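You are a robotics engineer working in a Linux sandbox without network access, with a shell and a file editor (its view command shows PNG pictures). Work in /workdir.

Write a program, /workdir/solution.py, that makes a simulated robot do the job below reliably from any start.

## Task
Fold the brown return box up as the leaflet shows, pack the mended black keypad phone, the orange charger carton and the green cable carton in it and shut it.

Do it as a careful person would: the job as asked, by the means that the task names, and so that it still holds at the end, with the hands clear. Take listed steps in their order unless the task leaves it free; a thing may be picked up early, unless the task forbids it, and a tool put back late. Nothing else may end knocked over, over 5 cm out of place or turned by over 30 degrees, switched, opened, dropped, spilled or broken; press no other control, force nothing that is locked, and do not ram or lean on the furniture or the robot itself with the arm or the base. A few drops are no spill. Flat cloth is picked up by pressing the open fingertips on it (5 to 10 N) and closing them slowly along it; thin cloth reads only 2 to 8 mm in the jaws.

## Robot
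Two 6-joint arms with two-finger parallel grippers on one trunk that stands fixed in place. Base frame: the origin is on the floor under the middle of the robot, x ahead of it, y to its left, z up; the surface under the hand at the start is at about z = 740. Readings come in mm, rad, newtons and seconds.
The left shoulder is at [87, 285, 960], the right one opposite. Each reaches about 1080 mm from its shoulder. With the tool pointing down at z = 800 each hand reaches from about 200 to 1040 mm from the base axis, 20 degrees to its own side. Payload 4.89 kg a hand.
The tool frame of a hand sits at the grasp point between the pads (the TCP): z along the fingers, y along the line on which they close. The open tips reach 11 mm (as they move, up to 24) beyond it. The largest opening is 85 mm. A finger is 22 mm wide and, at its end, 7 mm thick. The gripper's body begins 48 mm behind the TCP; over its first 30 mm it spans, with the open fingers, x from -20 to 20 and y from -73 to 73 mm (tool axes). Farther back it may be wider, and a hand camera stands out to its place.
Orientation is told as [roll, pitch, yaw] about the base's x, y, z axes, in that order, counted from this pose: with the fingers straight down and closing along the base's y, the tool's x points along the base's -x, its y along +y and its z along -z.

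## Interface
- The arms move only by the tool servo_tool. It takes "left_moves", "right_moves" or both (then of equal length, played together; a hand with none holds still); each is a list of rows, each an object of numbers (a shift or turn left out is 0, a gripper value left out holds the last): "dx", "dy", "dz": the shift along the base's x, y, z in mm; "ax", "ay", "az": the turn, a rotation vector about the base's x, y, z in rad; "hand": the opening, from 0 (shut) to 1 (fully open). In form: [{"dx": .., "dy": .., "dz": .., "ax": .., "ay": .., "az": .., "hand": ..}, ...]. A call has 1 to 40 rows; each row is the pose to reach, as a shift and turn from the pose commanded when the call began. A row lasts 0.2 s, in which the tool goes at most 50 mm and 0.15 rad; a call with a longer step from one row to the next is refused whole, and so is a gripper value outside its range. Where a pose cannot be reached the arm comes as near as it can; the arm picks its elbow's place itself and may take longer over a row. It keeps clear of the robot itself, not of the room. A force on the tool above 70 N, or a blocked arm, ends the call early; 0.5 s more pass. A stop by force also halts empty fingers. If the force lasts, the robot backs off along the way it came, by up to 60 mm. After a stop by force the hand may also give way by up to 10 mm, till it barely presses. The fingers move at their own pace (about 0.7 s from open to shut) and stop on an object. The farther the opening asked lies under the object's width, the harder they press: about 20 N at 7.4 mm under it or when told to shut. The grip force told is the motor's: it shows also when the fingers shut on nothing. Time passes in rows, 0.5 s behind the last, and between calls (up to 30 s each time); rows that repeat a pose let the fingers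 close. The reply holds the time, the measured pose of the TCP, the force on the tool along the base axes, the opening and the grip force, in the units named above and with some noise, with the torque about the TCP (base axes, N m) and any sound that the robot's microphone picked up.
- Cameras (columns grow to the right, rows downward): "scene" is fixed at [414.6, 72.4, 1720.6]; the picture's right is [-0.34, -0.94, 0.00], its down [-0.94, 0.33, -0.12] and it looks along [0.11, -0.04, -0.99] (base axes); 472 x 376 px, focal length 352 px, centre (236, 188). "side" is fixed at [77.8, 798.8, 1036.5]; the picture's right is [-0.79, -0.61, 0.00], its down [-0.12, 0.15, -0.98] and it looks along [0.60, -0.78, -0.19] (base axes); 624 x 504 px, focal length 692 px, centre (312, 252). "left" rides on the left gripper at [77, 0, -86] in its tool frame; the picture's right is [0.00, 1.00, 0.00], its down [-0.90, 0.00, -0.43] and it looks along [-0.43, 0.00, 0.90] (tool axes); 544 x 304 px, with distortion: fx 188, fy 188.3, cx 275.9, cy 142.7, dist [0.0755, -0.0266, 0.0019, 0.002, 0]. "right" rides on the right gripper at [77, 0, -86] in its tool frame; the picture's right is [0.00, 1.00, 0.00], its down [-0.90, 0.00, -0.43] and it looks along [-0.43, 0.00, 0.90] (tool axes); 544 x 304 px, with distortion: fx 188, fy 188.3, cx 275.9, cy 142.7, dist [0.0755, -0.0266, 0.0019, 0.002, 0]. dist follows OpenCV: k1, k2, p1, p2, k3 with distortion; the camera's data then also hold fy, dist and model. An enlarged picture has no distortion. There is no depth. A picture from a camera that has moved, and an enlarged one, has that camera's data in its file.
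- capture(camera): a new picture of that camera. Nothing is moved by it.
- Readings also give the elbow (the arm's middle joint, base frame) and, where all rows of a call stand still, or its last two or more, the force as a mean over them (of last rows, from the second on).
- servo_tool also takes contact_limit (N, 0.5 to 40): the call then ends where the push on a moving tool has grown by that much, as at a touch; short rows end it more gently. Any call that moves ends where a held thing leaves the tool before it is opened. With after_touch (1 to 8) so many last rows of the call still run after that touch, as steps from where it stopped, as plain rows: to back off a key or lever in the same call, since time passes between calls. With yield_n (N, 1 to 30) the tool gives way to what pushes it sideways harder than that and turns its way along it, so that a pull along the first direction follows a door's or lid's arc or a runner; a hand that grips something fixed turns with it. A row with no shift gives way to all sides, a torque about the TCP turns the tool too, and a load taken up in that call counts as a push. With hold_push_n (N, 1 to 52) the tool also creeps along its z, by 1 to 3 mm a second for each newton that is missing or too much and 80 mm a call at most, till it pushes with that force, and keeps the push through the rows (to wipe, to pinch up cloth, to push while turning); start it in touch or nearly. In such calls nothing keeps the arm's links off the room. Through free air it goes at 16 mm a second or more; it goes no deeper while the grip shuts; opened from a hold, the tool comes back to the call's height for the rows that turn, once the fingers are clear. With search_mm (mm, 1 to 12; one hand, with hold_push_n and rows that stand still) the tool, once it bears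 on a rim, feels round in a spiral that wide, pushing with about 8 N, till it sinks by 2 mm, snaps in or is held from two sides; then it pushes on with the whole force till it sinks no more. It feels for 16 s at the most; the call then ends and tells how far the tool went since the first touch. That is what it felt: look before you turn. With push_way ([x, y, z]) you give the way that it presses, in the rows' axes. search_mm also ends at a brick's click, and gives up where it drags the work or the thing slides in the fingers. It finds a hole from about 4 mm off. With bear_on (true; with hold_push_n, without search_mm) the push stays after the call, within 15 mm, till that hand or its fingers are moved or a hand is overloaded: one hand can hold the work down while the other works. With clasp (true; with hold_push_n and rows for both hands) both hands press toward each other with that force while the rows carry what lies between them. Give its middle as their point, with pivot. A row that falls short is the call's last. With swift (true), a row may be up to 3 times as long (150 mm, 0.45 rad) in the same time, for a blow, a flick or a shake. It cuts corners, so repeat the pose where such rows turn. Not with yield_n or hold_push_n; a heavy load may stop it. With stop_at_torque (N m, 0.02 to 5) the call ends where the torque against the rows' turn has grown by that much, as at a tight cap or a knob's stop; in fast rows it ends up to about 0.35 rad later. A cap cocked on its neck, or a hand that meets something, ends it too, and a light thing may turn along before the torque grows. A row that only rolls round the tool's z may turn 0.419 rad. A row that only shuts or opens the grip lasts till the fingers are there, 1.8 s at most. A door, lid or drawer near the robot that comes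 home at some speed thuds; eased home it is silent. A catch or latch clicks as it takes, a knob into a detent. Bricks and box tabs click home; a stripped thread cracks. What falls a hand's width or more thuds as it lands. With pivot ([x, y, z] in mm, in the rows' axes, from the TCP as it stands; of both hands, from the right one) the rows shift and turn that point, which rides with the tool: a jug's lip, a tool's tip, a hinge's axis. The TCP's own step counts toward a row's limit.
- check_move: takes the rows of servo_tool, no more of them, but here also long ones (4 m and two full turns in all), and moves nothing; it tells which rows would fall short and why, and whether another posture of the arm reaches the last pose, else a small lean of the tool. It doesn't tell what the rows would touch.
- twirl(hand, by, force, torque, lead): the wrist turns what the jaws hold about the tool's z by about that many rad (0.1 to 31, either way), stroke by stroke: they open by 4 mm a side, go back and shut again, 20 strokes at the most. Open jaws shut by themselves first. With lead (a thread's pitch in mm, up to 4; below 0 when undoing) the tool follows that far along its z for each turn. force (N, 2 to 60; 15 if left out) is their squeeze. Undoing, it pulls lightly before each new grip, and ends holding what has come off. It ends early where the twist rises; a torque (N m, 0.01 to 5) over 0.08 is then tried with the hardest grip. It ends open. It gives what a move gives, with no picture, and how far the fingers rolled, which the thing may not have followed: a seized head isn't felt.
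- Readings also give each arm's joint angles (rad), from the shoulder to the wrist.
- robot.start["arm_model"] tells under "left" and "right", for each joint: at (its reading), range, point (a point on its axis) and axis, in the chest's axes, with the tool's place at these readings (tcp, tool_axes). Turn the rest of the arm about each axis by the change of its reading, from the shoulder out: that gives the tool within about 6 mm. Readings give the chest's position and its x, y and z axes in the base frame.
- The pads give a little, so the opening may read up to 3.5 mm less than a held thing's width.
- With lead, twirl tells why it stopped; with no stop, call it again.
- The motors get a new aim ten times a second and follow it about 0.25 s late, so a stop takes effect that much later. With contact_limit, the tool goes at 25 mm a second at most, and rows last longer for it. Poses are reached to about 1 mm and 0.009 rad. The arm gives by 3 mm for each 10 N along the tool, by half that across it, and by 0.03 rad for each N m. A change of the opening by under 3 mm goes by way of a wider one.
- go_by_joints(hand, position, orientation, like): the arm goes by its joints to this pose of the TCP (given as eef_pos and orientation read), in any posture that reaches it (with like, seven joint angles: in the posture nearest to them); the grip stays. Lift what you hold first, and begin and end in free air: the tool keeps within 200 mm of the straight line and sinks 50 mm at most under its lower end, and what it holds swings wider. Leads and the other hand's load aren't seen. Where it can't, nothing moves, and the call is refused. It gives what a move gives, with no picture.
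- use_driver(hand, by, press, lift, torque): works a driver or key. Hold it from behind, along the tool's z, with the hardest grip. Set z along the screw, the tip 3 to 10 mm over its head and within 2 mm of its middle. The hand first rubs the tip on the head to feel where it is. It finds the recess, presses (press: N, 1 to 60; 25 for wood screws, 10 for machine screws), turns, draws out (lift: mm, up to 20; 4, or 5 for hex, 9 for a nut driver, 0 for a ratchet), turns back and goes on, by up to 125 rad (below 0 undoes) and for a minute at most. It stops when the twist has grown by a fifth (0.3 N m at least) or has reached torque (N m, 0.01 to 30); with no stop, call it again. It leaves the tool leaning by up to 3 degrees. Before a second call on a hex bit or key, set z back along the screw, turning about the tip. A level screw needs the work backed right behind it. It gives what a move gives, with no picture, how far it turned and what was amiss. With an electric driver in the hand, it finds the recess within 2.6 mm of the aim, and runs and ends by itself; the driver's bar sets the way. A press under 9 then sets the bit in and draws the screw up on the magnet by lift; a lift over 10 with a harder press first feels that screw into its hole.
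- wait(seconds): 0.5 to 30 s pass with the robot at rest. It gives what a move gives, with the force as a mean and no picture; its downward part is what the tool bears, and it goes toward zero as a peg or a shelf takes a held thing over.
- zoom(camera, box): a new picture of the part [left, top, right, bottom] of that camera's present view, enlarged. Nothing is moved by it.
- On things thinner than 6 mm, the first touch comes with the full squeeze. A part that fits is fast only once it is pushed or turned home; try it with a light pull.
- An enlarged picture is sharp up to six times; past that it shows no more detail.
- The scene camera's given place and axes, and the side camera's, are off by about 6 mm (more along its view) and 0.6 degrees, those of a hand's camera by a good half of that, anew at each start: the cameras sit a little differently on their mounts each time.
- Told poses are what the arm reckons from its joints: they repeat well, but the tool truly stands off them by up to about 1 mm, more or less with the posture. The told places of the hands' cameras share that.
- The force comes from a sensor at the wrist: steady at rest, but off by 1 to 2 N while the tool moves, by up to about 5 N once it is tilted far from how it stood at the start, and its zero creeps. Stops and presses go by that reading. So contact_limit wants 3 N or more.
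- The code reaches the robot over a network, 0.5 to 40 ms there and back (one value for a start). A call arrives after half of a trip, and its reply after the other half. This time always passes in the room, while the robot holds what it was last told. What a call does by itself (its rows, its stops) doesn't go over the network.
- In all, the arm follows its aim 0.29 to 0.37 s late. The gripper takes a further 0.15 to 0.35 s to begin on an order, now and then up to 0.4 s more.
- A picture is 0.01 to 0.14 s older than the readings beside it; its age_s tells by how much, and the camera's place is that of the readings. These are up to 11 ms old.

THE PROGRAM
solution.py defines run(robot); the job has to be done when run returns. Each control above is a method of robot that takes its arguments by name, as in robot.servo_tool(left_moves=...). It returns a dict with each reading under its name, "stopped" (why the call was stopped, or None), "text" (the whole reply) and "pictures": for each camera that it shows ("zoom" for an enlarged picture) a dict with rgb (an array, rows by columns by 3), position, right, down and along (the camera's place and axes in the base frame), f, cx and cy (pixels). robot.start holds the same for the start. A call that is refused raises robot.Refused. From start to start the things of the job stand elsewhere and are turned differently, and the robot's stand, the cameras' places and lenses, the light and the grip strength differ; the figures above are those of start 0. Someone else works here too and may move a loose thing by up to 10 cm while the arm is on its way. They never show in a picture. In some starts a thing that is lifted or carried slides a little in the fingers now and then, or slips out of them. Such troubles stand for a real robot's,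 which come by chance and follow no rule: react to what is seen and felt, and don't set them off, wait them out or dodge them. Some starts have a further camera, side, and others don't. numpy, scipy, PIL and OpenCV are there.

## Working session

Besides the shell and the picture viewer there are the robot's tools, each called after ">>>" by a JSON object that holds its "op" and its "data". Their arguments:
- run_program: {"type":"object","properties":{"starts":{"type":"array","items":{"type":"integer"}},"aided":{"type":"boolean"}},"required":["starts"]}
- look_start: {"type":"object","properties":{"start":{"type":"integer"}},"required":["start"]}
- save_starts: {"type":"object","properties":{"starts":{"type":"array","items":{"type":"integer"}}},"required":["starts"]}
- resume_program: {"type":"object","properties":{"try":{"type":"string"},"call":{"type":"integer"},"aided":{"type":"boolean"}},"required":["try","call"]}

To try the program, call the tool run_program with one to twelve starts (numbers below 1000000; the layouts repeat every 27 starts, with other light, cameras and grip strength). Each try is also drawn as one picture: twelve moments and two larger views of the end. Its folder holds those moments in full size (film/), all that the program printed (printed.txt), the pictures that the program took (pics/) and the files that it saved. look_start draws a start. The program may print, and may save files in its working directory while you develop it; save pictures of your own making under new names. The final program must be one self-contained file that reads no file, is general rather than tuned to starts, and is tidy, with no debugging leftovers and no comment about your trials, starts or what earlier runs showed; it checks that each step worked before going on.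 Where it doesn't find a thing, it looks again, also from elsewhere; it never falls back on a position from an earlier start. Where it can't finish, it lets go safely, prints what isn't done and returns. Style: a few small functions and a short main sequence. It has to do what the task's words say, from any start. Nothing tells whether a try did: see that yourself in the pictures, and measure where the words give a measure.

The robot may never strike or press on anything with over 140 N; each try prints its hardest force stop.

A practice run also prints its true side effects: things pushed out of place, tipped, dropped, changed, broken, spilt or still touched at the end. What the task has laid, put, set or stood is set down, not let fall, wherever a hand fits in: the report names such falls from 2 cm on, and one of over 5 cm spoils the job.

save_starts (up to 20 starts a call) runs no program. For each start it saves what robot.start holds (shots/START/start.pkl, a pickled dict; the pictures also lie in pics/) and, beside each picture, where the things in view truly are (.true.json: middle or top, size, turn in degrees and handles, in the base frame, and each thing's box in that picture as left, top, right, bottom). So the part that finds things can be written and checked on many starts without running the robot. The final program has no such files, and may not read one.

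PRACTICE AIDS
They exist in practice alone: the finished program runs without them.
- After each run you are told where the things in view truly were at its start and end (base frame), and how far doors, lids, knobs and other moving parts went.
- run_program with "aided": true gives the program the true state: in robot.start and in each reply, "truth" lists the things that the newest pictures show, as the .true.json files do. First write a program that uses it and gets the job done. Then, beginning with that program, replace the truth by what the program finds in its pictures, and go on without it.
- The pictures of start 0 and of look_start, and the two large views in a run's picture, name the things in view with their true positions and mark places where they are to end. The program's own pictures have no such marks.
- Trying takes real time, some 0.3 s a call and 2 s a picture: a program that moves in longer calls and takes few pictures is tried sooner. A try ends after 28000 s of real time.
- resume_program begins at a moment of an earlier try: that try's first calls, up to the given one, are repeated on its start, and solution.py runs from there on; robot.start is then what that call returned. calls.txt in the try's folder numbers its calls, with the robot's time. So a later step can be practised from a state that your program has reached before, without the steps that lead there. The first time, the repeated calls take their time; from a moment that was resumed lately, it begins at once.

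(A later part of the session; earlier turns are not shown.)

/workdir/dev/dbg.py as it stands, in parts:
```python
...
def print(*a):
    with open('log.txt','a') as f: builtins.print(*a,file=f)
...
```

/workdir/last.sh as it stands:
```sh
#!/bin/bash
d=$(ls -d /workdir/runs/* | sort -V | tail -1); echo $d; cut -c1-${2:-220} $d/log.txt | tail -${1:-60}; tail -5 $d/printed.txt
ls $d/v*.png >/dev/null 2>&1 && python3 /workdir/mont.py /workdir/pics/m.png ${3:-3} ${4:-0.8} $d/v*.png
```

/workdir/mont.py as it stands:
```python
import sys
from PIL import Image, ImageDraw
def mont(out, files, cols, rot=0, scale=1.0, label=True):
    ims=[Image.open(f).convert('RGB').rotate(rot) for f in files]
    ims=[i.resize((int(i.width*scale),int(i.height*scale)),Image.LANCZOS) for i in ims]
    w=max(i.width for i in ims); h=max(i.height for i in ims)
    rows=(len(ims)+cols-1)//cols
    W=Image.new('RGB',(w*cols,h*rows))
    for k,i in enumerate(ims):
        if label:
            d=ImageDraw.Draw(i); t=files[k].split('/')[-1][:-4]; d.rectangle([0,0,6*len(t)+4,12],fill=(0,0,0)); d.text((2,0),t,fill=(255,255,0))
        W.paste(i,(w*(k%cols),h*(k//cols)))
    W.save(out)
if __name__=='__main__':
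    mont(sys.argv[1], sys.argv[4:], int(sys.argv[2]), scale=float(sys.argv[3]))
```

```bash
cd /workdir && cat dev/dbg.py dev/fold1.py dev/lid1.py dev/m3.py dev/m2.py dev/m1.py
```

```text
import time, builtins
from PIL import Image
np.set_printoptions(precision=1, suppress=True, linewidth=200)
def print(*a):
    with open('log.txt','a') as f: builtins.print(*a,file=f)
SHORT={'left side':'LS','right side':'RS','left front ear':'LFE','right front ear':'RFE','left back ear':'LBE','right back ear':'RBE','front wall':'FW','wall top':'WT','inner wall':'IW','back wall':'BW','lid':'LID','lid flap':'FL','left lid wing':'LW','right lid wing':'RW'}
class Spy:
    """wraps the robot: keeps the truth, logs stops and sounds"""
    def __init__(s,robot):
        s._r=robot; s.start=robot.start; s.Refused=robot.Refused; s.truth={}; s.fresh=[]; s.cams={}; s.n=0; s.calls=0; s.t0=time.time(); s.note(robot.start)
    def note(s,r):
        s.fresh=[]
        for t in r.get('truth') or []:
            n=t['name'].replace('brown return box ',''); s.truth[n]=t; s.fresh.append(n)
        for c,p in (r.get('pictures') or {}).items():
            if c!='zoom': s.cams[c]=p
        if r.get('stopped') and 'as much as was asked' not in r['stopped']: print('   STOP',r['stopped'][:200])
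        for l in r.get('text','').split('\n'):
            if any(w in l for w in ('sound','click','thud','heard','crack','out of reach')): print('   SOUND',l[:200])
        if 'left_eef_pos' in r: s.last=r
        return r
    def __getattr__(s,name):
        f=getattr(s._r,name)
        def g(*a,**k):
            s.calls+=1
            return s.note(f(*a,**k))
        return g
def log(arms,box,tag,*hands):
    s=arms.robot
    if type(s._r).__name__=='Mock': s._r.tag='after '+tag; return
    b=s.truth.get('brown return box'); out=f"#{s.calls} t{arms.state['t']:.0f} {tag}:"
    for h in hands: out+=f" {h[0]} e={(arms.pose(h)[0]-arms.aim[h][0])@box.axes} F={arms.force(h)@box.axes} g={arms.pose(h)[2]:.1f}/{arms.state[h+'_grip_force']:.0f}N"
    if b and 'brown return box' in s.fresh: out+=f" | {box.local(b['centre'])[:2]} {(b['yaw']+90-box.yaw+180)%360-180:.0f} {b['tilt']}"
    out+=' '+' '.join(f"{v}={s.truth[k]['now']:.0f}" for k,v in SHORT.items() if k in s.fresh and abs(s.truth[k]['now'])>=1)
    print(out)
def shot(arms,cam,name,at=None,size=330):
    s=arms.robot
    if type(s._r).__name__=='Mock': return
    if at is None or cam in SIDE or cam not in s.cams: p=s.capture(camera=cam)['pictures'][cam]
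    if at is not None:
        c=s.cams[cam]; d=np.array(at)-c['position']; z=d@c['along']
        x=c['cx']+c['f']*(d@c['right'])/z; y=c['cy']+c['f']*(d@c['down'])/z; w=c['f']*size/z/2
        H,W=c['rgb'].shape[:2]; hh=w*H/W
        p=s.zoom(camera=cam,box=[int(max(0,x-w)),int(max(0,y-hh)),int(min(W,x+w)),int(min(H,y+hh))])['pictures']['zoom']
    if name: s.n+=1; Image.fromarray(p['rgb']).save(f'v{s.n:02d}_{name}.png')
def true_box(robot):
    T=robot.truth; b=T['brown return box']; c=vec(*b['centre'][:2]); a=b['yaw']+90
    return Frame((c[0],c[1],740),a)
def resume(robot,lift=15):
    robot=Spy(robot)
    if type(robot._r).__name__!='Mock':
        if lift: st=robot.servo_tool(left_moves=[dict(dz=lift)]*2,right_moves=[dict(dz=lift)]*2)
        else: st=robot.start
        robot.capture(camera='scene')
        if 'brown return box' not in robot.truth: robot.capture(camera='left'); robot.capture(camera='right')
        robot.start=st
    arms=Arms(robot)
    return robot,arms,true_box(robot)

FLOOR_X, FLOOR_Y, WALL = 61.5, 96.5, 47.0
EAR_X = 58.2
FRONT = 98.9   # from the front crease to the inner wall's edge


def polar(radius, angle):
    return radius * vec(np.cos(np.radians(angle)), np.sin(np.radians(angle)))


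def between(a, b):
    """Frames from a to b in small steps, turning about the blank's middle."""
    p, q = a.world((48, 0, 0)), b.world((48, 0, 0))
    n = int(max(np.linalg.norm(q - p) / 25, abs(b.yaw - a.yaw) / 6)) + 1
    yaws = np.linspace(a.yaw, b.yaw, n + 1)
    return [Frame(c - turn(z=yaw) @ vec(48, 0, 0), yaw) for c, yaw in zip(np.linspace(p, q, n + 1), yaws)]


def carry_blank(arms, frames, flip=1):
    """Takes the flat blank between both hands by the edges of its sides and moves it through the frames."""
    def at(box, s, clear, z):
        s *= flip
        return box.pose((38, s * (FLOOR_Y + WALL + clear), z), 90 - 90 * flip, touch=(0, -7 * s))
    first, last = frames[0], frames[-1]
    arms.both(lambda s: [at(first, s, 10, 80)])
    arms.both(lambda s: [at(first, s, 10, 6)])
    arms.both(lambda s: [at(first, s, 10, -0.5), at(first, s, -3, -0.5)], speed=25)
    log(arms, first, 'squeezed', 'left', 'right')
    arms.both(lambda s: [at(first, s, -3, 3)] * 2 + [at(box, s, -3, 3) for box in frames] + [at(last, s, -3, 3)] * 2 + [at(last, s, -3, 0.5)], speed=150)
    log(arms, last, 'carried', 'left', 'right')
    arms.both(lambda s: [at(last, s, 8, 1), at(last, s, 8, 1), at(last, s, 12, 30), at(last, s, 12, 90)])
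    log(arms, last, 'let go', 'left', 'right')


class Crease:
    """A crease that lies on the table, and the poses of a shut hand that pushes its flap with the fingers' narrow side."""

    def __init__(self, box, spot, out, yaw):
        self.box, self.spot, self.out, self.yaw = box, vec(*spot), vec(*out), yaw

    def at(self, away, z, lean=0.0):
        return self.box.pose((*(self.spot + away * self.out), z), self.yaw, lean * self.out, touch=-11 * self.out)

    def arc(self, angle, radius, lean=0.0, z=0.0):
        away, up = polar(radius, angle)
        return self.at(away, up + z, lean)


def catch_edge(arms, hand, crease, width, push):
    """Sets the fingertips on the table and presses them against the flap's edge. Returns their distance from the crease and their height."""
    arms.go(hand, crease.at(width + 8, 90))
    arms.go(hand, crease.at(width + 8, 5))
    rest = arms.force(hand)
    arms.go(hand, crease.at(width + 8, -2), speed=20)
    low = arms.pose(hand)[0][2] - crease.at(0, 0)[0][2] - 0.3
    arms.go(hand, crease.at(width + 8, low))
    reach = width - push / 2.5
    for _ in range(4):
        arms.go(hand, crease.at(reach, low), speed=25)
        felt = (arms.force(hand) - rest) @ crease.box.axes[:, :2] @ crease.out
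        log(arms, crease.box, f'edge low={low:.1f} reach={reach-width:.1f} push={felt:.1f}', hand)
        reach += (felt - push) / 2.5
        if felt > 0.6 * push:
            return reach, low
    raise Failed("no edge felt")


def fold_side(arms, hand, box):
    s = SIDE[hand]
    crease = Crease(box, (0, s * FLOOR_Y), (0, s), -90 * s)
    r, low = catch_edge(arms, hand, crease, WALL, 8)
    arms.go(hand, *[crease.arc(a, r, 0, low) for a in (0, 5, 10, 15, 20)], speed=40)
    log(arms, box, 'side20', hand)
    rise = [(30, r, 10), (40, r, 17), (50, r - 1, 24), (60, r - 3, 30), (70, 39, 30), (80, 38, 30)]
    arms.go(hand, *[crease.arc(*step, low) for step in rise], speed=40)
    log(arms, box, 'side80', hand)
    arms.go(hand, *[crease.arc(a, 38, lean, 2.5) for a, lean in ((90, 25), (105, 20), (120, 15), (135, 15))], speed=60)
    log(arms, box, 'side135', hand)
    for a in (145, 155, 165):
        arms.go(hand, crease.arc(a, 38, 10, 2.5), speed=40)
        log(arms, box, f'side{a}', hand)
        if arms.force(hand)[2] > 22: break
    shot(arms,'side','over',box.world((0,50*s,20)),300)
    arms.wait(3)
    arms.go(hand, *[crease.arc(a, r, 15, 2.5) for a, r in ((145, 39), (125, 39), (105, 40), (85, 42), (65, 46), (65, 90))], speed=120)
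    log(arms, box, 'side done', hand)


def hold_floor(arms, hand, box):
    """Presses the floor to the table with the fingertips."""
    s = SIDE[hand]
    at = lambda z: box.pose((0, s * 42, z), -90 * s, (0, s * 20), 20)
    arms.go(hand, at(90))
    arms.go(hand, at(16))
    arms.go(hand, at(-5), speed=40)
    log(arms, box, 'hold', hand)


def swap(arms, box, holder):
    """The holder lets go, and the other hand takes its place."""
    s = SIDE[holder]
    up = arms.shifted(holder, vec(0, 0, 90))
    arms.move({holder: [up, box.pose((0, s * 150, 95), -90 * s)], OTHER[holder]: [box.pose((0, -s * 70, 100), 90 * s, (0, -s * 20), 20)]})
    hold_floor(arms, OTHER[holder], box)


def fold_ear(arms, hand, box, end, most=165):
    """Sweeps the shut fingers round the ear's crease, low down so that the side stays where it is."""
    s = SIDE[hand]
    def at(angle, z=9.0, clear=0.0):
        c, n = polar(1, angle)
        off, lean = 1.5 + 11 * abs(n) + 7 * abs(c) + clear, np.interp(angle, [60, 150], [1, 0])
        tip = end * (EAR_X + 30 * c + off * n), s * (99 - 30 * n + off * c), z
        return box.pose(tip, 0, (end * 8 * lean, s * 20 * lean))
    arms.go(hand, at(0, 90, 38))
    arms.go(hand, at(0, 9, 38), at(0, 9, 20), *[at(a) for a in np.linspace(0, most, 10)], speed=110)
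    log(arms, box, 'ear swept', hand)
    arms.go(hand, at(140), at(115), at(90), at(70), at(70), at(70, 40), at(70, 90), speed=200)
    log(arms, box, 'ear done', hand)


def raise_front(arms, hand, box):
    s = SIDE[hand]
    crease = Crease(box, (-FLOOR_X, 0), (-1, 0), 0)
    r, low = catch_edge(arms, hand, crease, FRONT, 6)
    arms.go(hand, *[crease.at(r + d, low + z) for d, z in [(-0.5, 5), (-1.5, 10), (-3, 16), (-7, 25), (-15, 36), (-28, 45)]], speed=50)
    log(arms, box, 'curled', hand)
    arms.go(hand, crease.at(85, 38), crease.at(106, 25), crease.at(108, 15), speed=100)
    at = lambda away, z: box.pose((-FLOOR_X - away, 42 * s, z), 0, (0, 15 * s), touch=(11, 0))
    arms.go(hand, at(106, 5), speed=100)
    log(arms, box, 'released', hand)
    way = [(93, 5), (86, 14), (78, 28), (66, 43), (52, 55), (36, 64), (20, 72), (5, 75), (-10, 75), (-24, 72), (-37, 65)]
    arms.go(hand, *[at(*spot) for spot in way], speed=60)
    log(arms, box, f'front', hand)
    for spot in [(-41, 56), (-44, 48), (-45, 40), (-44, 32), (-43, 24)]:
        arms.go(hand, at(*spot), speed=40)
        log(arms, box, f'press {spot}', hand)
        if spot[1] in (56,40,24): shot(arms,'side',f'p{spot[1]}',box.world((-50,0,40)),240)
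        if arms.force(hand)[2] > 25: return False
    return True


def tuck_front(arms, hand, box):
    s = SIDE[hand]
    other = OTHER[hand]
    at = lambda x, z, gap: box.pose((x, 25 * s, z), -90 * s, (-3, 18 * s), gap)
    arms.go(hand, box.pose((15, 5 * s, 60), -90 * s, (20, s * 15)), box.pose((0, 35 * s, 85), -90 * s, (10, s * 20), 60), at(-48, 80, 60))
    log(arms, box, 'holder gone', other)
    arms.go(hand, at(-48, 21, 60), speed=80)
    log(arms, box, 'straddled', hand, other)
    shot(arms,'side','straddle',box.world((-50,0,40)),240)
    arms.go(hand, at(-52, 21, 35), speed=20)
    log(arms, box, 'gap35', hand, other)
    arms.go(hand, at(-56, 21, 22), speed=20)
    log(arms, box, 'gap22', hand, other)
    shot(arms,'side','gap22',box.world((-50,0,40)),240)
    arms.go(hand, at(-56, 21, 0), speed=20)
    log(arms, box, 'pinched', hand, other)
    shot(arms,'side','pinched',box.world((-50,0,40)),240)
    arms.go(other, arms.shifted(other, vec(10, 0, 10)), arms.shifted(other, vec(10, 0, 60)), box.pose((0, -150 * s, 110)))
    arms.go(hand, at(-56, 21, 26), speed=40)
    arms.go(hand, at(-56, 90, 26))
    log(arms, box, 'opened', hand)
    shot(arms,'side','done',box.world((-50,0,30)),240)


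def hold_back(arms, hand, box):
    s = SIDE[hand]
    at = lambda z: box.pose((15, -5 * s, z), -90 * s, (20, s * 15))
    arms.go(hand, at(40))
    arms.go(hand, at(16))
    arms.go(hand, at(-5), speed=40)
    log(arms, box, 'hold', hand)


LID_X, FLAP_X, WING_Y, LIP = 108.5, 221.5, 92.0, 38.5


def press(arms, hand, box, x, y, yaw, lean, start=40):
    """Holds the card down on the table with the shut fingertips."""
    at = lambda z: box.pose((x, y, z), yaw, lean)
    arms.go(hand, at(start))
    arms.go(hand, at(14), at(-5), speed=70)
    log(arms, box, 'hold', hand)


def lift_flap(arms, hand, crease, width, push, lean=20):
    """Lifts a flat flap by friction on its edge, far enough to stay off the table."""
    r, low = catch_edge(arms, hand, crease, width, push)
    arms.go(hand, *[crease.arc(a, r, lean * np.clip((a - 20) / 30, 0, 1), low) for a in range(0, 56, 5)], speed=40)
    log(arms, crease.box, 'lifted', hand)
    arms.go(hand, crease.arc(45, width + 2, lean / 2), crease.arc(30, width + 8), crease.at(width + 10, 12), crease.at(width + 10, 6), speed=100)
    log(arms, crease.box, 'let go', hand)


def fold_flap(arms, hand, crease, width, most, hold):
    """Gets under the edge of a lifted flap and folds it over, well past the upright since it springs back."""
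    edge = [crease.arc(a, width - 1.5, 0, -9) for a in (25, 35, 45, 60, 75, 90)]
    over = [crease.arc(a, width - 9, 0, 2.5) for a in np.linspace(105, most, 5)]
    arms.go(hand, *edge, speed=60)
    log(arms, crease.box, 'upright', hand)
    arms.go(hand, *over, speed=60)
    log(arms, crease.box, 'over', hand)
    if hold:
        arms.wait(hold)
    arms.go(hand, *over[-2::-1], crease.arc(80, width - 4), crease.arc(55, width + 6), crease.at(width, 90), speed=120)
    log(arms, crease.box, 'folded', hand)


def hold_lid(arms, hand, box, start=40):
    s = SIDE[hand]
    press(arms, hand, box, 175, 30 * s, -90 * s, (-10, 20 * s), start)


def raise_back(arms, box):
    flap = Crease(box, (FLAP_X, -40), (1, 0), 0)
    arms.move({'left': [box.pose((175, 30, 90), -90, (-10, 20))], 'right': [flap.at(LIP + 8, 100)]})
    hold_lid(arms, 'left', box, 20)
    lift_flap(arms, 'right', flap, LIP, 10, 10)
    arms.go('left', box.pose((175, 30, 80), -90, (-10, 20)), box.pose((-15, 25, 85), 0, (-12, 20)))
    press(arms, 'left', box, -15, 25, 0, (-12, 20))
    back = Crease(box, (FLOOR_X, -40), (1, 0), 0)
    way = [(3.8, 192), (10, 191), (20, 190), (30, 189), (45, 188), (60, 187), (75, 186), (90, 185), (100, 185), (108, 185)]
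    for part in (way[:3], way[3:6], way[6:8], way[8:]):
        arms.go('right', *[back.arc(a, r, 0, -9) for a, r in part], speed=100)
        log(arms, box, f'back {part[-1]}', 'right', 'left')
    shot(arms, 'side', 'back', box.world((80, 0, 90)), 400)
    arms.go('right', *[back.arc(a, r, 0, -9) for a, r in ((95, 185), (80, 186), (65, 188), (52, 195), (45, 215), (50, 235))], speed=200)
    log(arms, box, 'back released', 'right', 'left')
    at = lambda a, r: box.pose((FLOOR_X + polar(r, a)[0], -30, polar(r, a)[1]), 90, (-10, -20))
    arms.go('right', back.arc(65, 235), at(80, 215), at(80, 150), at(72, 113.5))
    arms.go('right', *[at(a, 113.5) for a in (60, 45, 30, 15, 6)], speed=100)
    log(arms, box, 'laid back', 'right', 'left')
    hold_lid(arms, 'right', box, 12)
    shot(arms, 'side', 'laid', box.world((80, 0, 50)), 400)


def fold_wing(arms, hand, box):
    s = SIDE[hand]
    wing = Crease(box, (178, s * WING_Y), (0, s), -90 * s)
    lift_flap(arms, hand, wing, LIP, 7)
    fold_flap(arms, hand, wing, LIP, 163, 3)


def crease_lid(arms, box):
    arms.go('left', box.pose((-15, 25, 30), 0, (-12, 20)), speed=60)
    arms.go('left', box.pose((5, 25, 130), 0, (-12, 20)), box.pose((100, 150, 130), -90))
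    log(arms, box, 'tray free', 'right')
    fold_wing(arms, 'left', box)
    shot(arms, 'side', 'wing', box.world((80, 0, 50)), 400)
    arms.go('left', box.pose((175, 50, 90), -90, (-10, 20)))
    hold_lid(arms, 'left', box)
    arms.go('right', box.pose((175, -30, 90), 90, (-10, -20)))
    fold_wing(arms, 'right', box)
    flap = Crease(box, (FLAP_X, -40), (1, 0), 0)
    arms.go('right', flap.at(LIP + 10, 90))
    arms.go('right', flap.at(LIP + 10, 6))
    fold_flap(arms, 'right', flap, LIP, 120, 0)
    shot(arms, 'side', 'flap', box.world((80, 0, 50)), 400)
    arms.move({'right': [flap.at(LIP, 140), box.pose((-10, -40, 140), 0, (0, -15))]})
    arms.go('right', box.pose((-10, -40, 50), 0, (0, -15)))
    arms.move({'left': [box.pose((175, 30, 10), -90, (-10, 20)), box.pose((165, 30, 100), -90, (-10, 20))], 'right': [box.pose((-15, -40, 5), 0, (0, -15))]}, speed=60)
    log(arms, box, 'tray down', 'right')
    arms.move({'left': [box.pose((100, 200, 150), -90)], 'right': [box.pose((-15, -40, 100), 0, (0, -15)), box.pose((0, -200, 150))]})
    log(arms, box, 'clear', 'right')
    shot(arms, 'side', 'done', box.world((80, 0, 50)), 400)
def run(robot):
    robot,arms,box=resume(robot)
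    if type(robot._r).__name__=='Mock': box=Frame((520,68,740),0)
    else:
        at=lambda x,z,g: box.pose((x,25,z),-90,(0,10),g)
        arms.go('left',at(-58,90,30)); arms.go('left',at(-58,20,30)); arms.go('left',at(-58,20,0))
        arms.go('left',at(-58,21,0),at(-58-55,21,0),at(-58-55,20,0),speed=100)
        arms.go('left',at(-113,20,30)); arms.go('left',at(-113,90,30))
        robot.capture(camera='left'); box=true_box(robot); print(box.origin,box.yaw)
    raise_back(arms,box)
    crease_lid(arms,box)
def run(robot):
    robot,arms,box=resume(robot,0)
    old=Frame((560,68,740),0)
    arms.aim['left']=old.pose((15,-5,-5),-90,(20,15))
    arms.aim['right']=old.pose((-FLOOR_X+37,-42,65),0,(0,-15),touch=(11,0))
    if type(robot._r).__name__=='Mock':
        box=Frame((568,69,740),0); ways={h:[p] for h,p in arms.aim.items()}; arms=Arms(robot); arms.move(ways)
    else: robot.capture(camera='side'); shot(arms,'right',None)
    hand='right'
    at = lambda away, z: box.pose((-FLOOR_X - away, -42, z), 0, (0, -15), touch=(11, 0))
    arms.go(hand, *[at(*spot) for spot in [(-33, 56), (-36, 49), (-44, 47), (-52, 45), (-56,38), (-56, 28), (-54, 20)]], speed=40)
    log(arms, box, f'press', hand)
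    hand,other,s='left','right',1
    at = lambda x, z, gap: box.pose((x, 25 * s, z), -90 * s, (0, 12 * s), gap)
    arms.go(hand, box.pose((15, 5 * s, 60), -90 * s, (20, s * 15)), box.pose((0, 35 * s, 85), -90 * s, (10, s * 20), 65), at(-50, 80, 65))
    log(arms, box, 'holder gone', other)
    arms.go(hand, at(-50, 10, 65), speed=80)
    log(arms, box, 'straddled', hand, other)
    arms.go(hand, at(-50, 9, 35), speed=20)
    log(arms, box, 'gap35', hand, other)
    top = lambda z: box.pose((-50+1.5, -45, z), 0, (0, -15))
    arms.go(other, arms.shifted(other, vec(10, 0, 10)), arms.shifted(other, vec(10, 0, 55)), top(75))
    log(arms, box, 'pusher gone', hand)
    for g in (26,20,16,12,8,1):
        arms.go(hand, at(-50, 8, g), speed=20)
        log(arms, box, f'gap{g}', hand)
    arms.go(hand, at(-50, 8, 11), speed=20)
    log(arms, box, f'loose', hand)
    for z in (54,50,46,42,39):
        arms.go(other, top(z), speed=40)
        log(arms, box, f'top{z}', hand, other)
    print(arms.state['text'])
    arms.go(hand, at(-50, 8, 40), speed=40)
    log(arms, box, 'opened', hand, other)
    arms.move({hand:[at(-50,90,40),box.pose((-50,150,120),-90)],other:[top(90),box.pose((-50,-150,120))]})
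    log(arms, box, 'done', hand)
    shot(arms,'side','done',box.world((-50,0,30)),240)
    shot(arms,'scene','done',box.world((0,0,30)),300)
def run(robot):
    robot=Spy(robot); arms=Arms(robot); box=true_box(robot)
    goal=Frame((560,68,740),0)
    arms.both(lambda s:[box.pose((38,160*s,80))])
    shot(arms,'right',None)
    carry_blank(arms,between(box,goal))
    box=goal
    arms.move({'right':[box.pose((0,-150,95),90)],'left':[box.pose((0,70,100),-90,(0,20),20)]})
    hold_floor(arms,'left',box)
    fold_side(arms,'right',box)
    swap(arms,box,'left')
    shot(arms,'left',None)
    fold_side(arms,'left',box)
    if 'Mock' not in str(robot._r) and robot.truth['left side']['now']<60: return
    for end in (1,-1): fold_ear(arms,'left',box,end)
    swap(arms,box,'right')
    shot(arms,'right',None)
    for end in (1,-1): fold_ear(arms,'right',box,end)
    arms.go('left',arms.shifted('left',vec(0,0,30)))
    hold_back(arms,'left',box)
    if raise_front(arms,'right',box): tuck_front(arms,'left',box)
    print('real',time.time()-robot.t0)
```

>>> {"op": "resume_program", "data": {"try": "031_start24", "call": 101, "aided": true}}

```text
start 24: the program ran to its end; ended at 276 s after 74 calls; force stops 0; side effects: none; picture: runs/032_start24/film.png
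truly, at the start (base frame, mm): brown return box middle [524.0, 34.0, 741.0], turned -95.0 degrees; mended black keypad phone middle [507.0, -213.0, 748.0], turned -139.0 degrees; brown return box inside top [525.0, 34.0, 743.0], turned -95.0 degrees; orange charger carton middle [645.0, -195.0, 752.0], turned 56.0 degrees; green cable carton middle [777.0, -201.0, 749.0], turned -100.0 degrees; brown return box left side middle [535.0, 153.0, 741.0], turned to 0.0 degrees (shut 90.0, open 0.0); brown return box left back ear middle [619.0, 145.0, 741.0], turned to 0.0 degrees (shut 90.0, open 0.0); brown return box back wall middle [609.0, 26.0, 741.0], turned to -0.0 degrees (shut 90.0, open 0.0); brown return box left front ear middle [448.0, 161.0, 741.0], turned to -0.0 degrees (shut 90.0, open 0.0); yellow polishing cloth middle [503.0, -472.0, 760.0], its own corners [[578.0, -421.0, 741.0], [560.0, -513.0, 743.0], [438.0, -547.0, 741.0], [525.0, -409.0, 750.0]], 24% lying open; brown return box front wall middle [439.0, 41.0, 741.0], turned to -0.0 degrees (shut 90.0, open 0.0); brown return box left lid wing middle [701.0, 127.0, 741.0], turned to 0.0 degrees (shut 90.0, open 0.0); brown return box wall top middle [412.0, 44.0, 741.0], turned to -0.0 degrees (shut 90.0, open 0.0); brown return box lid middle [688.0, 19.0, 741.0], turned to -0.0 degrees (shut 90.0, open 0.0); brown return box inner wall middle [386.0, 46.0, 741.0], turned to -0.0 degrees (shut 90.0, open 0.0); green bench cloth middle [724.0, -476.0, 765.0], its own corners [[644.0, -461.0, 755.0], [642.0, -536.0, 745.0], [688.0, -518.0, 767.0], [749.0, -366.0, 741.0]], 22% lying open
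truly, at the end (base frame, mm): brown return box middle [521.0, 73.0, 741.0], turned -91.0 degrees; mended black keypad phone middle [507.0, -213.0, 748.0], turned -139.0 degrees; brown return box inside top [522.0, 73.0, 743.0], turned -91.0 degrees; orange charger carton middle [645.0, -195.0, 752.0], turned 56.0 degrees; green cable carton middle [777.0, -201.0, 749.0], turned -100.0 degrees; brown return box right side middle [519.0, -24.0, 765.0], turned to 90.4 degrees (shut 90.0, open 0.0); brown return box left lid wing middle [684.0, 161.0, 779.0], turned to 90.4 degrees (shut 90.0, open 0.0); brown return box left back ear middle [581.0, 141.0, 765.0], turned to 89.2 degrees (shut 90.0, open 0.0); brown return box left side middle [523.0, 169.0, 765.0], turned to 90.4 degrees (shut 90.0, open 0.0); brown return box right back ear middle [579.0, 2.0, 765.0], turned to 86.6 degrees (shut 90.0, open 0.0); brown return box right front ear middle [461.0, 7.0, 765.0], turned to 89.6 degrees (shut 90.0, open 0.0); brown return box right lid wing middle [680.0, -22.0, 779.0], turned to 92.5 degrees (shut 90.0, open 0.0); brown return box wall top middle [462.0, 74.0, 789.0], turned to 87.4 degrees (shut 90.0, open 0.0); brown return box left front ear middle [464.0, 141.0, 765.0], turned to 89.6 degrees (shut 90.0, open 0.0); brown return box inner wall middle [466.0, 74.0, 766.0], turned to 91.7 degrees (shut 90.0, open 0.0); brown return box lid middle [684.0, 69.0, 761.0], turned to 8.3 degrees (shut 90.0, open 0.0)
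truly, parts that move: brown return box left side turns from 90 (shut) to 0 (open) degrees: 0 at the start, 0 to 90.6 on the way, 90.4 at the end; brown return box left back ear turns from 90 (shut) to 0 (open) degrees: 0 at the start, 0 to 90 on the way, 89.2 at the end; brown return box back wall turns from 90 (shut) to 0 (open) degrees: -0 at the start, -1.1 to 63.2 on the way, 6.6 at the end; brown return box left front ear turns from 90 (shut) to 0 (open) degrees: -0 at the start, -0 to 92.7 on the way, 89.6 at the end; brown return box front wall turns from 90 (shut) to 0 (open) degrees: -0 at the start, -0 to 90.6 on the way, 89.4 at the end; brown return box left lid wing turns from 90 (shut) to 0 (open) degrees: 0 at the start, 0 to 158.5 on the way, 90.4 at the end; brown return box wall top turns from 90 (shut) to 0 (open) degrees: -0 at the start, -0 to 98.5 on the way, 87.4 at the end; brown return box lid turns from 90 (shut) to 0 (open) degrees: -0 at the start, -0.4 to 52.5 on the way, 8.3 at the end
```

```bash
cd /workdir && ./last.sh 80 230 3
```

```text
/workdir/runs/032_start24
[521.  70. 740.] 0.0
#12 t170 hold: l e=[ 0.5  0.  10.9] F=[-7.7  1.7 22.5] g=0.0/31N | [0. 0.] 0 0 LS=90 RS=90 LBE=89 RBE=86 IW=92
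#17 t176 edge low=-0.1 reach=-4.0 push=8.0: r e=[ 3.2 -1.4  0.9] F=[ 8.3 -0.9  0.1] g=0.0/31N | [-1.  1.] 0 0 LS=90 RS=90 LBE=89 RBE=86 IW=92 FL=1
#18 t179 lifted: r e=[ 3.  -0.9  3.7] F=[10.1 -1.3  3.3] g=0.0/31N | [-2.  3.] -1 0 LS=90 RS=90 LBE=89 RBE=86 IW=92 FL=48
#19 t181 let go: r e=[ 0.  -0.5  0.5] F=[0.5 0.4 0. ] g=0.0/33N | [-2.  3.] -1 0 LS=90 RS=90 LBE=89 RBE=86 IW=92 FL=19
#22 t186 hold: l e=[-0.   0.1  9.6] F=[-4.7  2.  23.2] g=0.0/30N | [-1.  3.] -1 0 LS=90 RS=90 LFE=90 RFE=90 LBE=89 RBE=86 FW=89 WT=88 IW=92 FL=19
#23 t188 back (20, 190): r e=[ 0.9 -0.6  0.3] F=[ 4.5 -0.5  0.5] g=0.0/31N l e=[-0.  -0.   9.6] F=[-5.2  1.9 22.3] g=0.0/30N | [-1.  3.] -1 0 LS=90 LFE=90 RFE=90 LBE=89 FW=89 WT=88 IW=92 BW=7 LID=8 FL=35
#24 t190 back (60, 187): r e=[ 0.  -0.4  0.7] F=[ 2.  -0.1  0. ] g=0.0/30N l e=[ 0.1 -0.   9.6] F=[-5.6  1.8 22.4] g=0.0/30N | [-1.  3.] -1 0 LS=90 LFE=90 RFE=90 LBE=89 RBE=86 FW=89 WT=88 IW=92 BW=28 LID=34 FL=28
#25 t192 back (90, 185): r e=[-0.3 -0.1  0.5] F=[1.5 0.9 0.4] g=0.0/33N l e=[ 0.1 -0.   9.6] F=[-4.7  2.  22.5] g=0.0/30N | [-1.  3.] -1 0 LS=90 LFE=90 RFE=90 LBE=89 FW=89 WT=88 IW=92 BW=48 LID=49 FL=28
#26 t194 back (108, 185): r e=[ 0.2 -0.7  0.7] F=[1.  0.9 1.7] g=0.0/31N l e=[ 0.2 -0.   9.6] F=[-4.7  1.4 22. ] g=0.0/30N | [-1.  3.] -1 0 LS=90 LFE=90 RFE=90 LBE=89 FW=89 WT=88 IW=92 BW=63 LID=52 FL=27
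#29 t197 back released: r e=[ 0.   0.  -0.1] F=[ 0.   0.5 -0.2] g=0.0/32N l e=[ 0.3 -0.1  9.6] F=[-4.8  1.  21.8] g=0.0/30N | [-1.  3.] -1 0 LS=90 RS=90 LBE=89 RBE=87 FW=89 WT=88 IW=92 BW=26 LID=24 FL=21
#31 t203 laid back: r e=[ 0.6 -0.7  0.3] F=[-1.3  1.7  1.5] g=0.0/33N l e=[ 0.5 -0.1  9.6] F=[-4.6  1.4 22.7] g=0.0/30N | [-1.  3.] -1 0 LS=90 RS=90 LBE=89 RBE=87 FW=89 WT=88 IW=92 LID=4 FL=21
#33 t205 hold: r e=[ 0.1 -0.4 11.2] F=[-5.7 -0.2 23.6] g=0.0/31N | [-1.  3.] -1 0 LS=90 RS=90 LBE=89 RBE=87 FW=89 WT=88 IW=92 FL=21
#36 t210 tray free: r e=[ 0.2 -0.3 11.2] F=[-6.3 -0.3 23.5] g=0.0/31N | [0. 3.] -1 8 LS=90 RS=90 LBE=89 RBE=87 WT=88 IW=92 BW=6 LID=2 FL=21
#41 t216 edge low=-0.7 reach=-2.8 push=4.3: l e=[0.2 1.9 1. ] F=[ 0.9  4.2 -0.1] g=0.0/31N | [0. 3.] -1 8 LS=90 RS=90 LBE=89 RBE=87 WT=88 IW=92 BW=6 LID=2 FL=21
#42 t219 lifted: l e=[0.3 3.6 2.9] F=[-2.6  9.4  4.3] g=0.0/31N | [0. 3.] -1 8 LS=90 RS=90 LBE=89 RBE=87 WT=88 IW=92 BW=6 LID=2 FL=21 LW=51
#43 t220 let go: l e=[-0.2 -0.1  1.2] F=[ 0.1 -0.1  0.3] g=0.0/30N | [0. 3.] -1 8 LS=90 RS=90 LBE=89 RBE=87 WT=88 IW=92 BW=6 LID=2 FL=21 LW=21
#44 t223 upright: l e=[0.  0.6 1.7] F=[0.8 3.1 0.7] g=0.0/31N | [0. 3.] -1 8 LS=90 RS=90 LBE=89 RBE=87 WT=88 IW=92 BW=6 LID=2 FL=21 LW=89
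#45 t224 over: l e=[-0.1 -0.2  2.3] F=[0.2 0.3 3.1] g=0.0/31N | [0. 3.] -1 8 LS=90 RS=90 LBE=89 RBE=87 WT=88 IW=92 BW=6 LID=2 FL=21 LW=158
#47 t230 folded: l e=[-0.4  0.5  1.1] F=[-0.4  0.1 -0.7] g=0.0/30N | [0. 3.] -1 8 LS=90 RS=90 LBE=89 RBE=87 WT=88 IW=92 BW=6 LID=2 FL=21 LW=90
#51 t235 hold: l e=[ 0.8  0.4 10.8] F=[-6.6  1.7 21.4] g=0.0/30N | [0. 3.] -1 9 LS=90 RS=90 LBE=89 RBE=87 WT=88 IW=92 BW=6 LID=3 FL=21 LW=90
#57 t242 edge low=-0.3 reach=-2.8 push=9.8: r e=[-0.6 -3.8  0.5] F=[-1.5 -9.5  3. ] g=0.0/31N | [0. 3.] -1 9 LS=90 RS=90 LBE=89 RBE=87 WT=88 IW=92 BW=6 LID=3 FL=21 LW=90
#58 t245 lifted: r e=[ 0.1 -1.9  0.1] F=[ 0.8 -3.   1.1] g=0.0/31N | [0. 3.] -1 9 LS=90 RS=90 LBE=89 RBE=87 WT=88 IW=92 BW=6 LID=3 FL=21 LW=90 RW=55
#59 t247 let go: r e=[ 0.1 -0.1  0.6] F=[0.7 0.2 0.5] g=0.0/33N | [0. 3.] -1 9 LS=90 RS=90 LBE=89 RBE=87 WT=88 IW=92 BW=6 LID=3 FL=21 LW=90 RW=24
#60 t249 upright: r e=[ 0.3 -1.4  0.4] F=[ 1.  -3.4  1.5] g=0.0/31N | [0. 3.] -1 9 LS=90 RS=90 LBE=89 RBE=87 WT=88 IW=92 BW=6 LID=3 FL=21 LW=90 RW=91
#61 t251 over: r e=[ 0.2 -0.5  1.5] F=[ 1.6 -1.9  2.2] g=0.0/31N | [1. 3.] -1 9 LS=90 RS=90 LBE=89 RBE=87 WT=88 IW=92 BW=6 LID=3 FL=21 LW=90 RW=161
#63 t257 folded: r e=[-0.2 -0.6  0. ] F=[ 1.2  0.3 -0.3] g=0.0/33N | [1. 3.] -1 9 LS=90 RS=90 LBE=89 RBE=87 WT=88 IW=92 BW=6 LID=3 FL=21 LW=90 RW=92
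#66 t263 upright: r e=[1.2 0.1 1.3] F=[4.5 0.3 0.6] g=0.0/31N | [1. 3.] -1 9 LS=90 RS=90 LBE=89 RBE=87 IW=92 BW=6 LID=3 FL=89 LW=90 RW=92
#67 t264 over: r e=[ 1.2 -0.5  1. ] F=[ 5.   0.3 -0.1] g=0.0/31N | [1. 3.] -1 9 LS=90 RS=90 LBE=89 RBE=87 IW=92 BW=6 LID=3 FL=117 LW=90 RW=92
#68 t267 folded: r e=[-0.5  0.1 -0.2] F=[ 1.2  0.1 -0.7] g=0.0/33N | [1. 3.] -1 9 LS=90 RS=90 LBE=89 RBE=87 IW=92 BW=6 LID=3 FL=59 LW=90 RW=92
#72 t274 tray down: r e=[ 0.4  0.1 -0.2] F=[0.8 1.  0.3] g=0.0/34N | [0. 3.] -1 0 LS=90 RS=90 LBE=89 RBE=87 FW=89 WT=87 IW=92 BW=7 LID=8 FL=59 LW=90
#73 t276 clear: r e=[ 0.2  0.2 -0.2] F=[ 1.5 -0.1  0. ] g=0.0/33N | [0. 3.] -1 0 LS=90 RS=90 LBE=89 RBE=87 FW=89 WT=87 IW=92 BW=7 LID=8 LW=90 RW=92
```

View /workdir/pics/m.png

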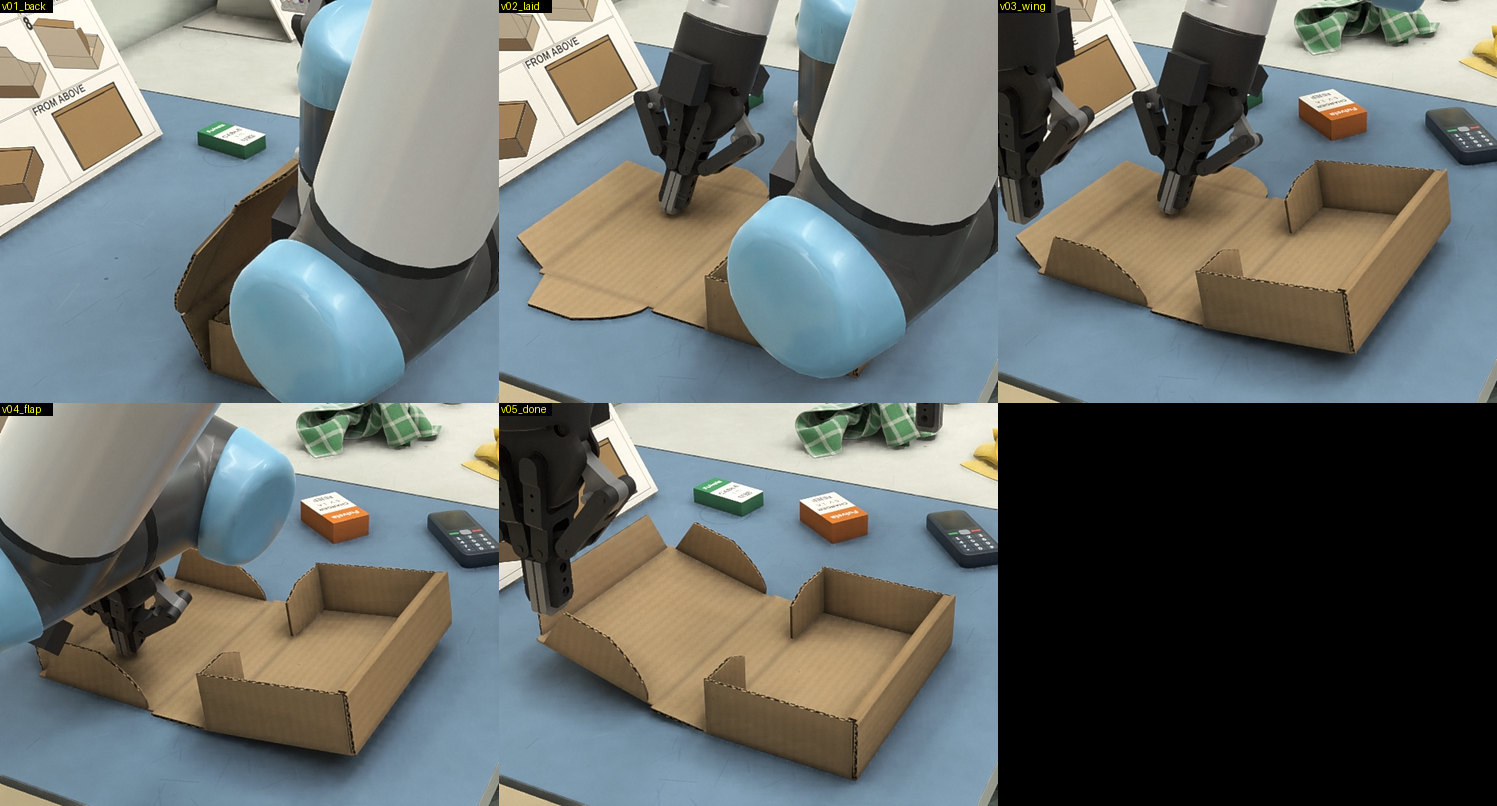

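```bash
cd /workdir
tail -3 runs/032_start24/calls.txt; python3 -c "
import json
for t in json.load(open('shots/24/pics/000_scene.true.json')):
    if 'box' not in t['name'] or 'inside' in t['name']: print(t)
" 2>&1 | cut -c1-300; ls shots/24/pics; cat dry.py; cat dev/mock.py | head -150
```

```text
173 274.0 s servo_tool
174 276.3 s servo_tool
175 276.3 s zoom
Traceback (most recent call last):
  File "<string>", line 4, in <module>
    if 'box' not in t['name'] or 'inside' in t['name']: print(t)
                    ~^^^^^^^^
TypeError: string indices must be integers, not 'str'
000_left.json
000_left.png
000_left.true.json
000_right.json
000_right.png
000_right.true.json
000_scene.json
000_scene.png
000_scene.true.json
000_side.json
000_side.png
000_side.true.json
import sys,json,builtins,os
sys.path.insert(0,'/workdir/dev'); os.chdir('/tmp')
from mock import *
n=int(sys.argv[1]); verbose=len(sys.argv)>2 and sys.argv[2]=='v'
truth=json.load(open(f'/workdir/shots/{n}/pics/000_scene.true.json'))['things']
G={}; exec(open('/workdir/solution.py').read().replace('if felt > 0.6 * push','reach = width - push / 2.5\n        if True'),G)
m=Mock(n,truth,verbose); G['run'](m); print('time',round(m.t),'calls',m.calls,'worst gap',m.worst)
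"""Offline kinematic stand-in for the robot: reach, joint limits and clearances."""
import pickle, numpy as np, sys
from scipy.spatial.transform import Rotation as Rot
R0=np.diag([-1.,1,-1])
def tip_len(g): return float(np.interp(g,[0,20,40,60,85],[24,23.8,22,18.5,11]))
def seg(a,b,r,n=None):
    a=np.array(a,float); b=np.array(b,float); n=n or max(2,int(np.linalg.norm(b-a)/r*1.2)+1)
    return [[*(a+(b-a)*t),r] for t in np.linspace(0,1,n)]
def hand_spheres(g):
    t=tip_len(g); S=[]; k=g/85
    for s in (-1,1):
        for x in (-7,0,7): S+=seg((x,s*(g/2+4),t-4),(x,s*(g/2+4),t-34),4)
        for x in (-7,7):
            S+=seg((x,s*(g/2+9),t-36),(x,s*(g/2+25.5),t-51),6.5)
            S+=seg((x,s*(g/2+25.5),t-51),(x,s*(55.5+6.6*k),-64-24*k),6.5)
        for x in (-13,0,13): S+=seg((x,s*(g/2+7.5),t-44.5),(x,s*13,-77),6.5)
        S+=seg((0,s*(55.5+6.6*k),-64-24*k),(0,s*30,-84),9)
        S+=seg((0,s*14,-95),(0,s*14,-110),29)
    S+=seg((0,0,-112),(0,0,-190),43)
    S+=[[82,0,-97,21]]+seg((75,0,-105),(40,0,-130),8)+[[-50,0,-125,20]]
    return np.array(S)
class Arm:
    def __init__(s,m,chest):
        s.idx=[0,1,3,4,5,6]; s.at=np.array(m['at'])[s.idx]; s.rng=np.array(m['range'])[s.idx]
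        s.P=np.array(m['point'])[s.idx]+chest; s.A=np.array(m['axis'])[s.idx]; s.A/=np.linalg.norm(s.A,axis=1)[:,None]
        s.tcp=np.array(m['tcp'])+chest; s.R=np.array(m['tool_axes']).T; s.q=s.at.copy()
    def fk(s,q):
        R=np.eye(3); t=np.zeros(3); P=[];A=[]
        for i in range(6):
            p=R@s.P[i]+t; a=R@s.A[i]; P.append(p); A.append(a)
            Q=Rot.from_rotvec(a*(q[i]-s.at[i])).as_matrix(); R=Q@R; t=Q@(t-p)+p
        return R@s.tcp+t,R@s.R,np.array(P),np.array(A)
    def ik(s,p,R):
        q=s.q.copy()
        for _ in range(30):
            x,Q,P,A=s.fk(q); e=np.r_[p-x,300*Rot.from_matrix(R@Q.T).as_rotvec()]
            if np.abs(e).max()<0.05: break
            J=np.r_[np.cross(A,x-P).T,300*A.T]
            q=np.clip(q+np.clip(np.linalg.solve(J.T@J+25*np.eye(6),J.T@e),-.3,.3),*s.rng.T)
        s.q=q; return np.abs(e).max()
    def spheres(s,g):
        x,R,P,A=s.fk(s.q); H=hand_spheres(g); H=np.c_[H[:,:3]@R.T+x,H[:,3]]
        w2=x-R[:,2]*242; z=R[:,2]; a=(P[4]-w2)/np.linalg.norm(P[4]-w2); b=(P[4]-P[3])/np.linalg.norm(P[4]-P[3])
        L=seg(w2+z*45,w2-z*25,43)+seg(w2,P[4]+a*25,43)+seg(P[4],P[3]-b*20,45)+seg(P[3],P[2],45)+seg(P[2],P[2]+b*130,60)+seg(P[2]+b*135,P[1],58)
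        return H,np.array(L)
def gap(A,B):
    D=np.linalg.norm(A[:,None,:3]-B[None,:,:3],axis=2)-A[:,None,3]-B[None,:,3]
    i,j=np.unravel_index(D.argmin(),D.shape); return D[i,j],A[i,:3]
class Refused(Exception): pass
class Mock:
    Refused=Refused
    def __init__(s,n,truth=None,verbose=True):
        s.start=pickle.load(open(f'/workdir/shots/{n}/start.pkl','rb')); s.t=0; s.calls=0; s.verbose=verbose
        if truth: s.start['truth']=truth
        ch=np.array(s.start['chest position']); s.arm={h:Arm(s.start['arm_model'][h],ch) for h in ('left','right')}
        s.cmd={h:(np.array(s.start[h+'_eef_pos']),R0.copy()) for h in s.arm}; s.g={h:85. for h in s.arm}
        s.extra=None; s.tag=''; s.worst=(1e9,'')
    def reply(s,stopped=None):
        r=dict(stopped=stopped,t=s.t,text='',pictures={})
        for h,(p,R) in s.cmd.items():
            r[h+'_eef_pos']=list(p); r[h+'_orientation']=list(Rot.from_matrix(R@R0.T).as_euler('xyz')); r[h+'_contact_force']=[0,0,0]
            r[h+'_wrist_torque']=[0,0,0]; r[h+'_opening']=s.g[h]; r[h+'_grip_force']=0; r[h+'_joint angles']=list(np.insert(s.arm[h].q,2,0))
        return r
    def servo_tool(s,left_moves=None,right_moves=None,contact_limit=None,swift=False,**kw):
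        mv={h:m for h,m in (('left',left_moves),('right',right_moves)) if m}; c0=dict(s.cmd); s.calls+=1
        n=len(next(iter(mv.values()))); assert n<=40 and all(len(m)==n for m in mv.values())
        mg=(1e9,0); low=1e9; err=0; stopped=None; ex=(1e9,'')
        for i in range(n):
            dt=0.2
            for h,m in mv.items():
                r=m[i]; p=c0[h][0]+[r.get(k,0) for k in('dx','dy','dz')]; R=Rot.from_rotvec([r.get(k,0) for k in('ax','ay','az')]).as_matrix()@c0[h][1]
                d=np.linalg.norm(p-s.cmd[h][0]); rv=Rot.from_matrix(R@s.cmd[h][1].T).as_rotvec(); a=np.linalg.norm(rv); k=3 if swift else 1
                roll=d<1e-6 and np.linalg.norm(np.cross(rv,R[:,2]))<1e-6
                if d>50*k+1e-6 or a>(0.419 if roll else 0.15*k)+1e-6: raise Refused(f'step {d} {a}')
                if contact_limit: dt=max(dt,d/25)
                if 'hand' in r: s.g[h]=r['hand']*85
                s.cmd[h]=(p,R); err=max(err,s.arm[h].ik(p,R))
            s.t+=dt
            S={h:s.arm[h].spheres(s.g[h]) for h in s.arm}
            g=gap(np.r_[S['left'][0],S['left'][1]],np.r_[S['right'][0],S['right'][1]])
            if g[0]<mg[0]: mg=g
            for h in mv:
                A=np.r_[S[h][0],S[h][1]]; big=A[A[:,3]>4.5]; low=min(low,(big[:,2]-big[:,3]).min()-740)
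                if s.extra:
                    e=s.extra(A)
                    if e[0]<ex[0]: ex=e
                if contact_limit and (A[:,2]-A[:,3]).min()<740.4 and mv[h][-1].get('dz',0)<-1: stopped='touch'
            if stopped: break
        s.t+=0.5
        if mg[0]<s.worst[0]: s.worst=(mg[0],s.tag)
        lim=min(min((a.q-a.rng[:,0]).min(),(a.rng[:,1]-a.q).min()) for a in s.arm.values())
        flag=(' HANDS' if mg[0]<10 else '')+(' REACH' if err>1 else '')+(' LOW' if low<6 else '')+(' LIMIT' if lim<0.1 else '')+(' THING' if ex[0]<3 else '')
        if s.verbose or flag: print(f'{s.calls:3d} t={s.t:5.1f} {s.tag:22s} {"".join(h[0] for h in mv):2s} n={n:2d} gap={mg[0]:4.0f} low={low:4.0f} lim={lim:.2f} w2={[round(float(a.q[4]),2) for a in s.arm.values()]}'+(f' ex={ex[0]:.0f} {ex[1]}' if s.extra else '')+flag)
        return s.reply(stopped)
    def wait(s,seconds): s.t+=seconds; return s.reply()
    def capture(s,camera): return dict(stopped=None,text='',pictures={camera:s.start['pictures'][camera]})
    def zoom(s,camera,box): return dict(stopped=None,text='',pictures={'zoom':s.start['pictures'][camera]})
```

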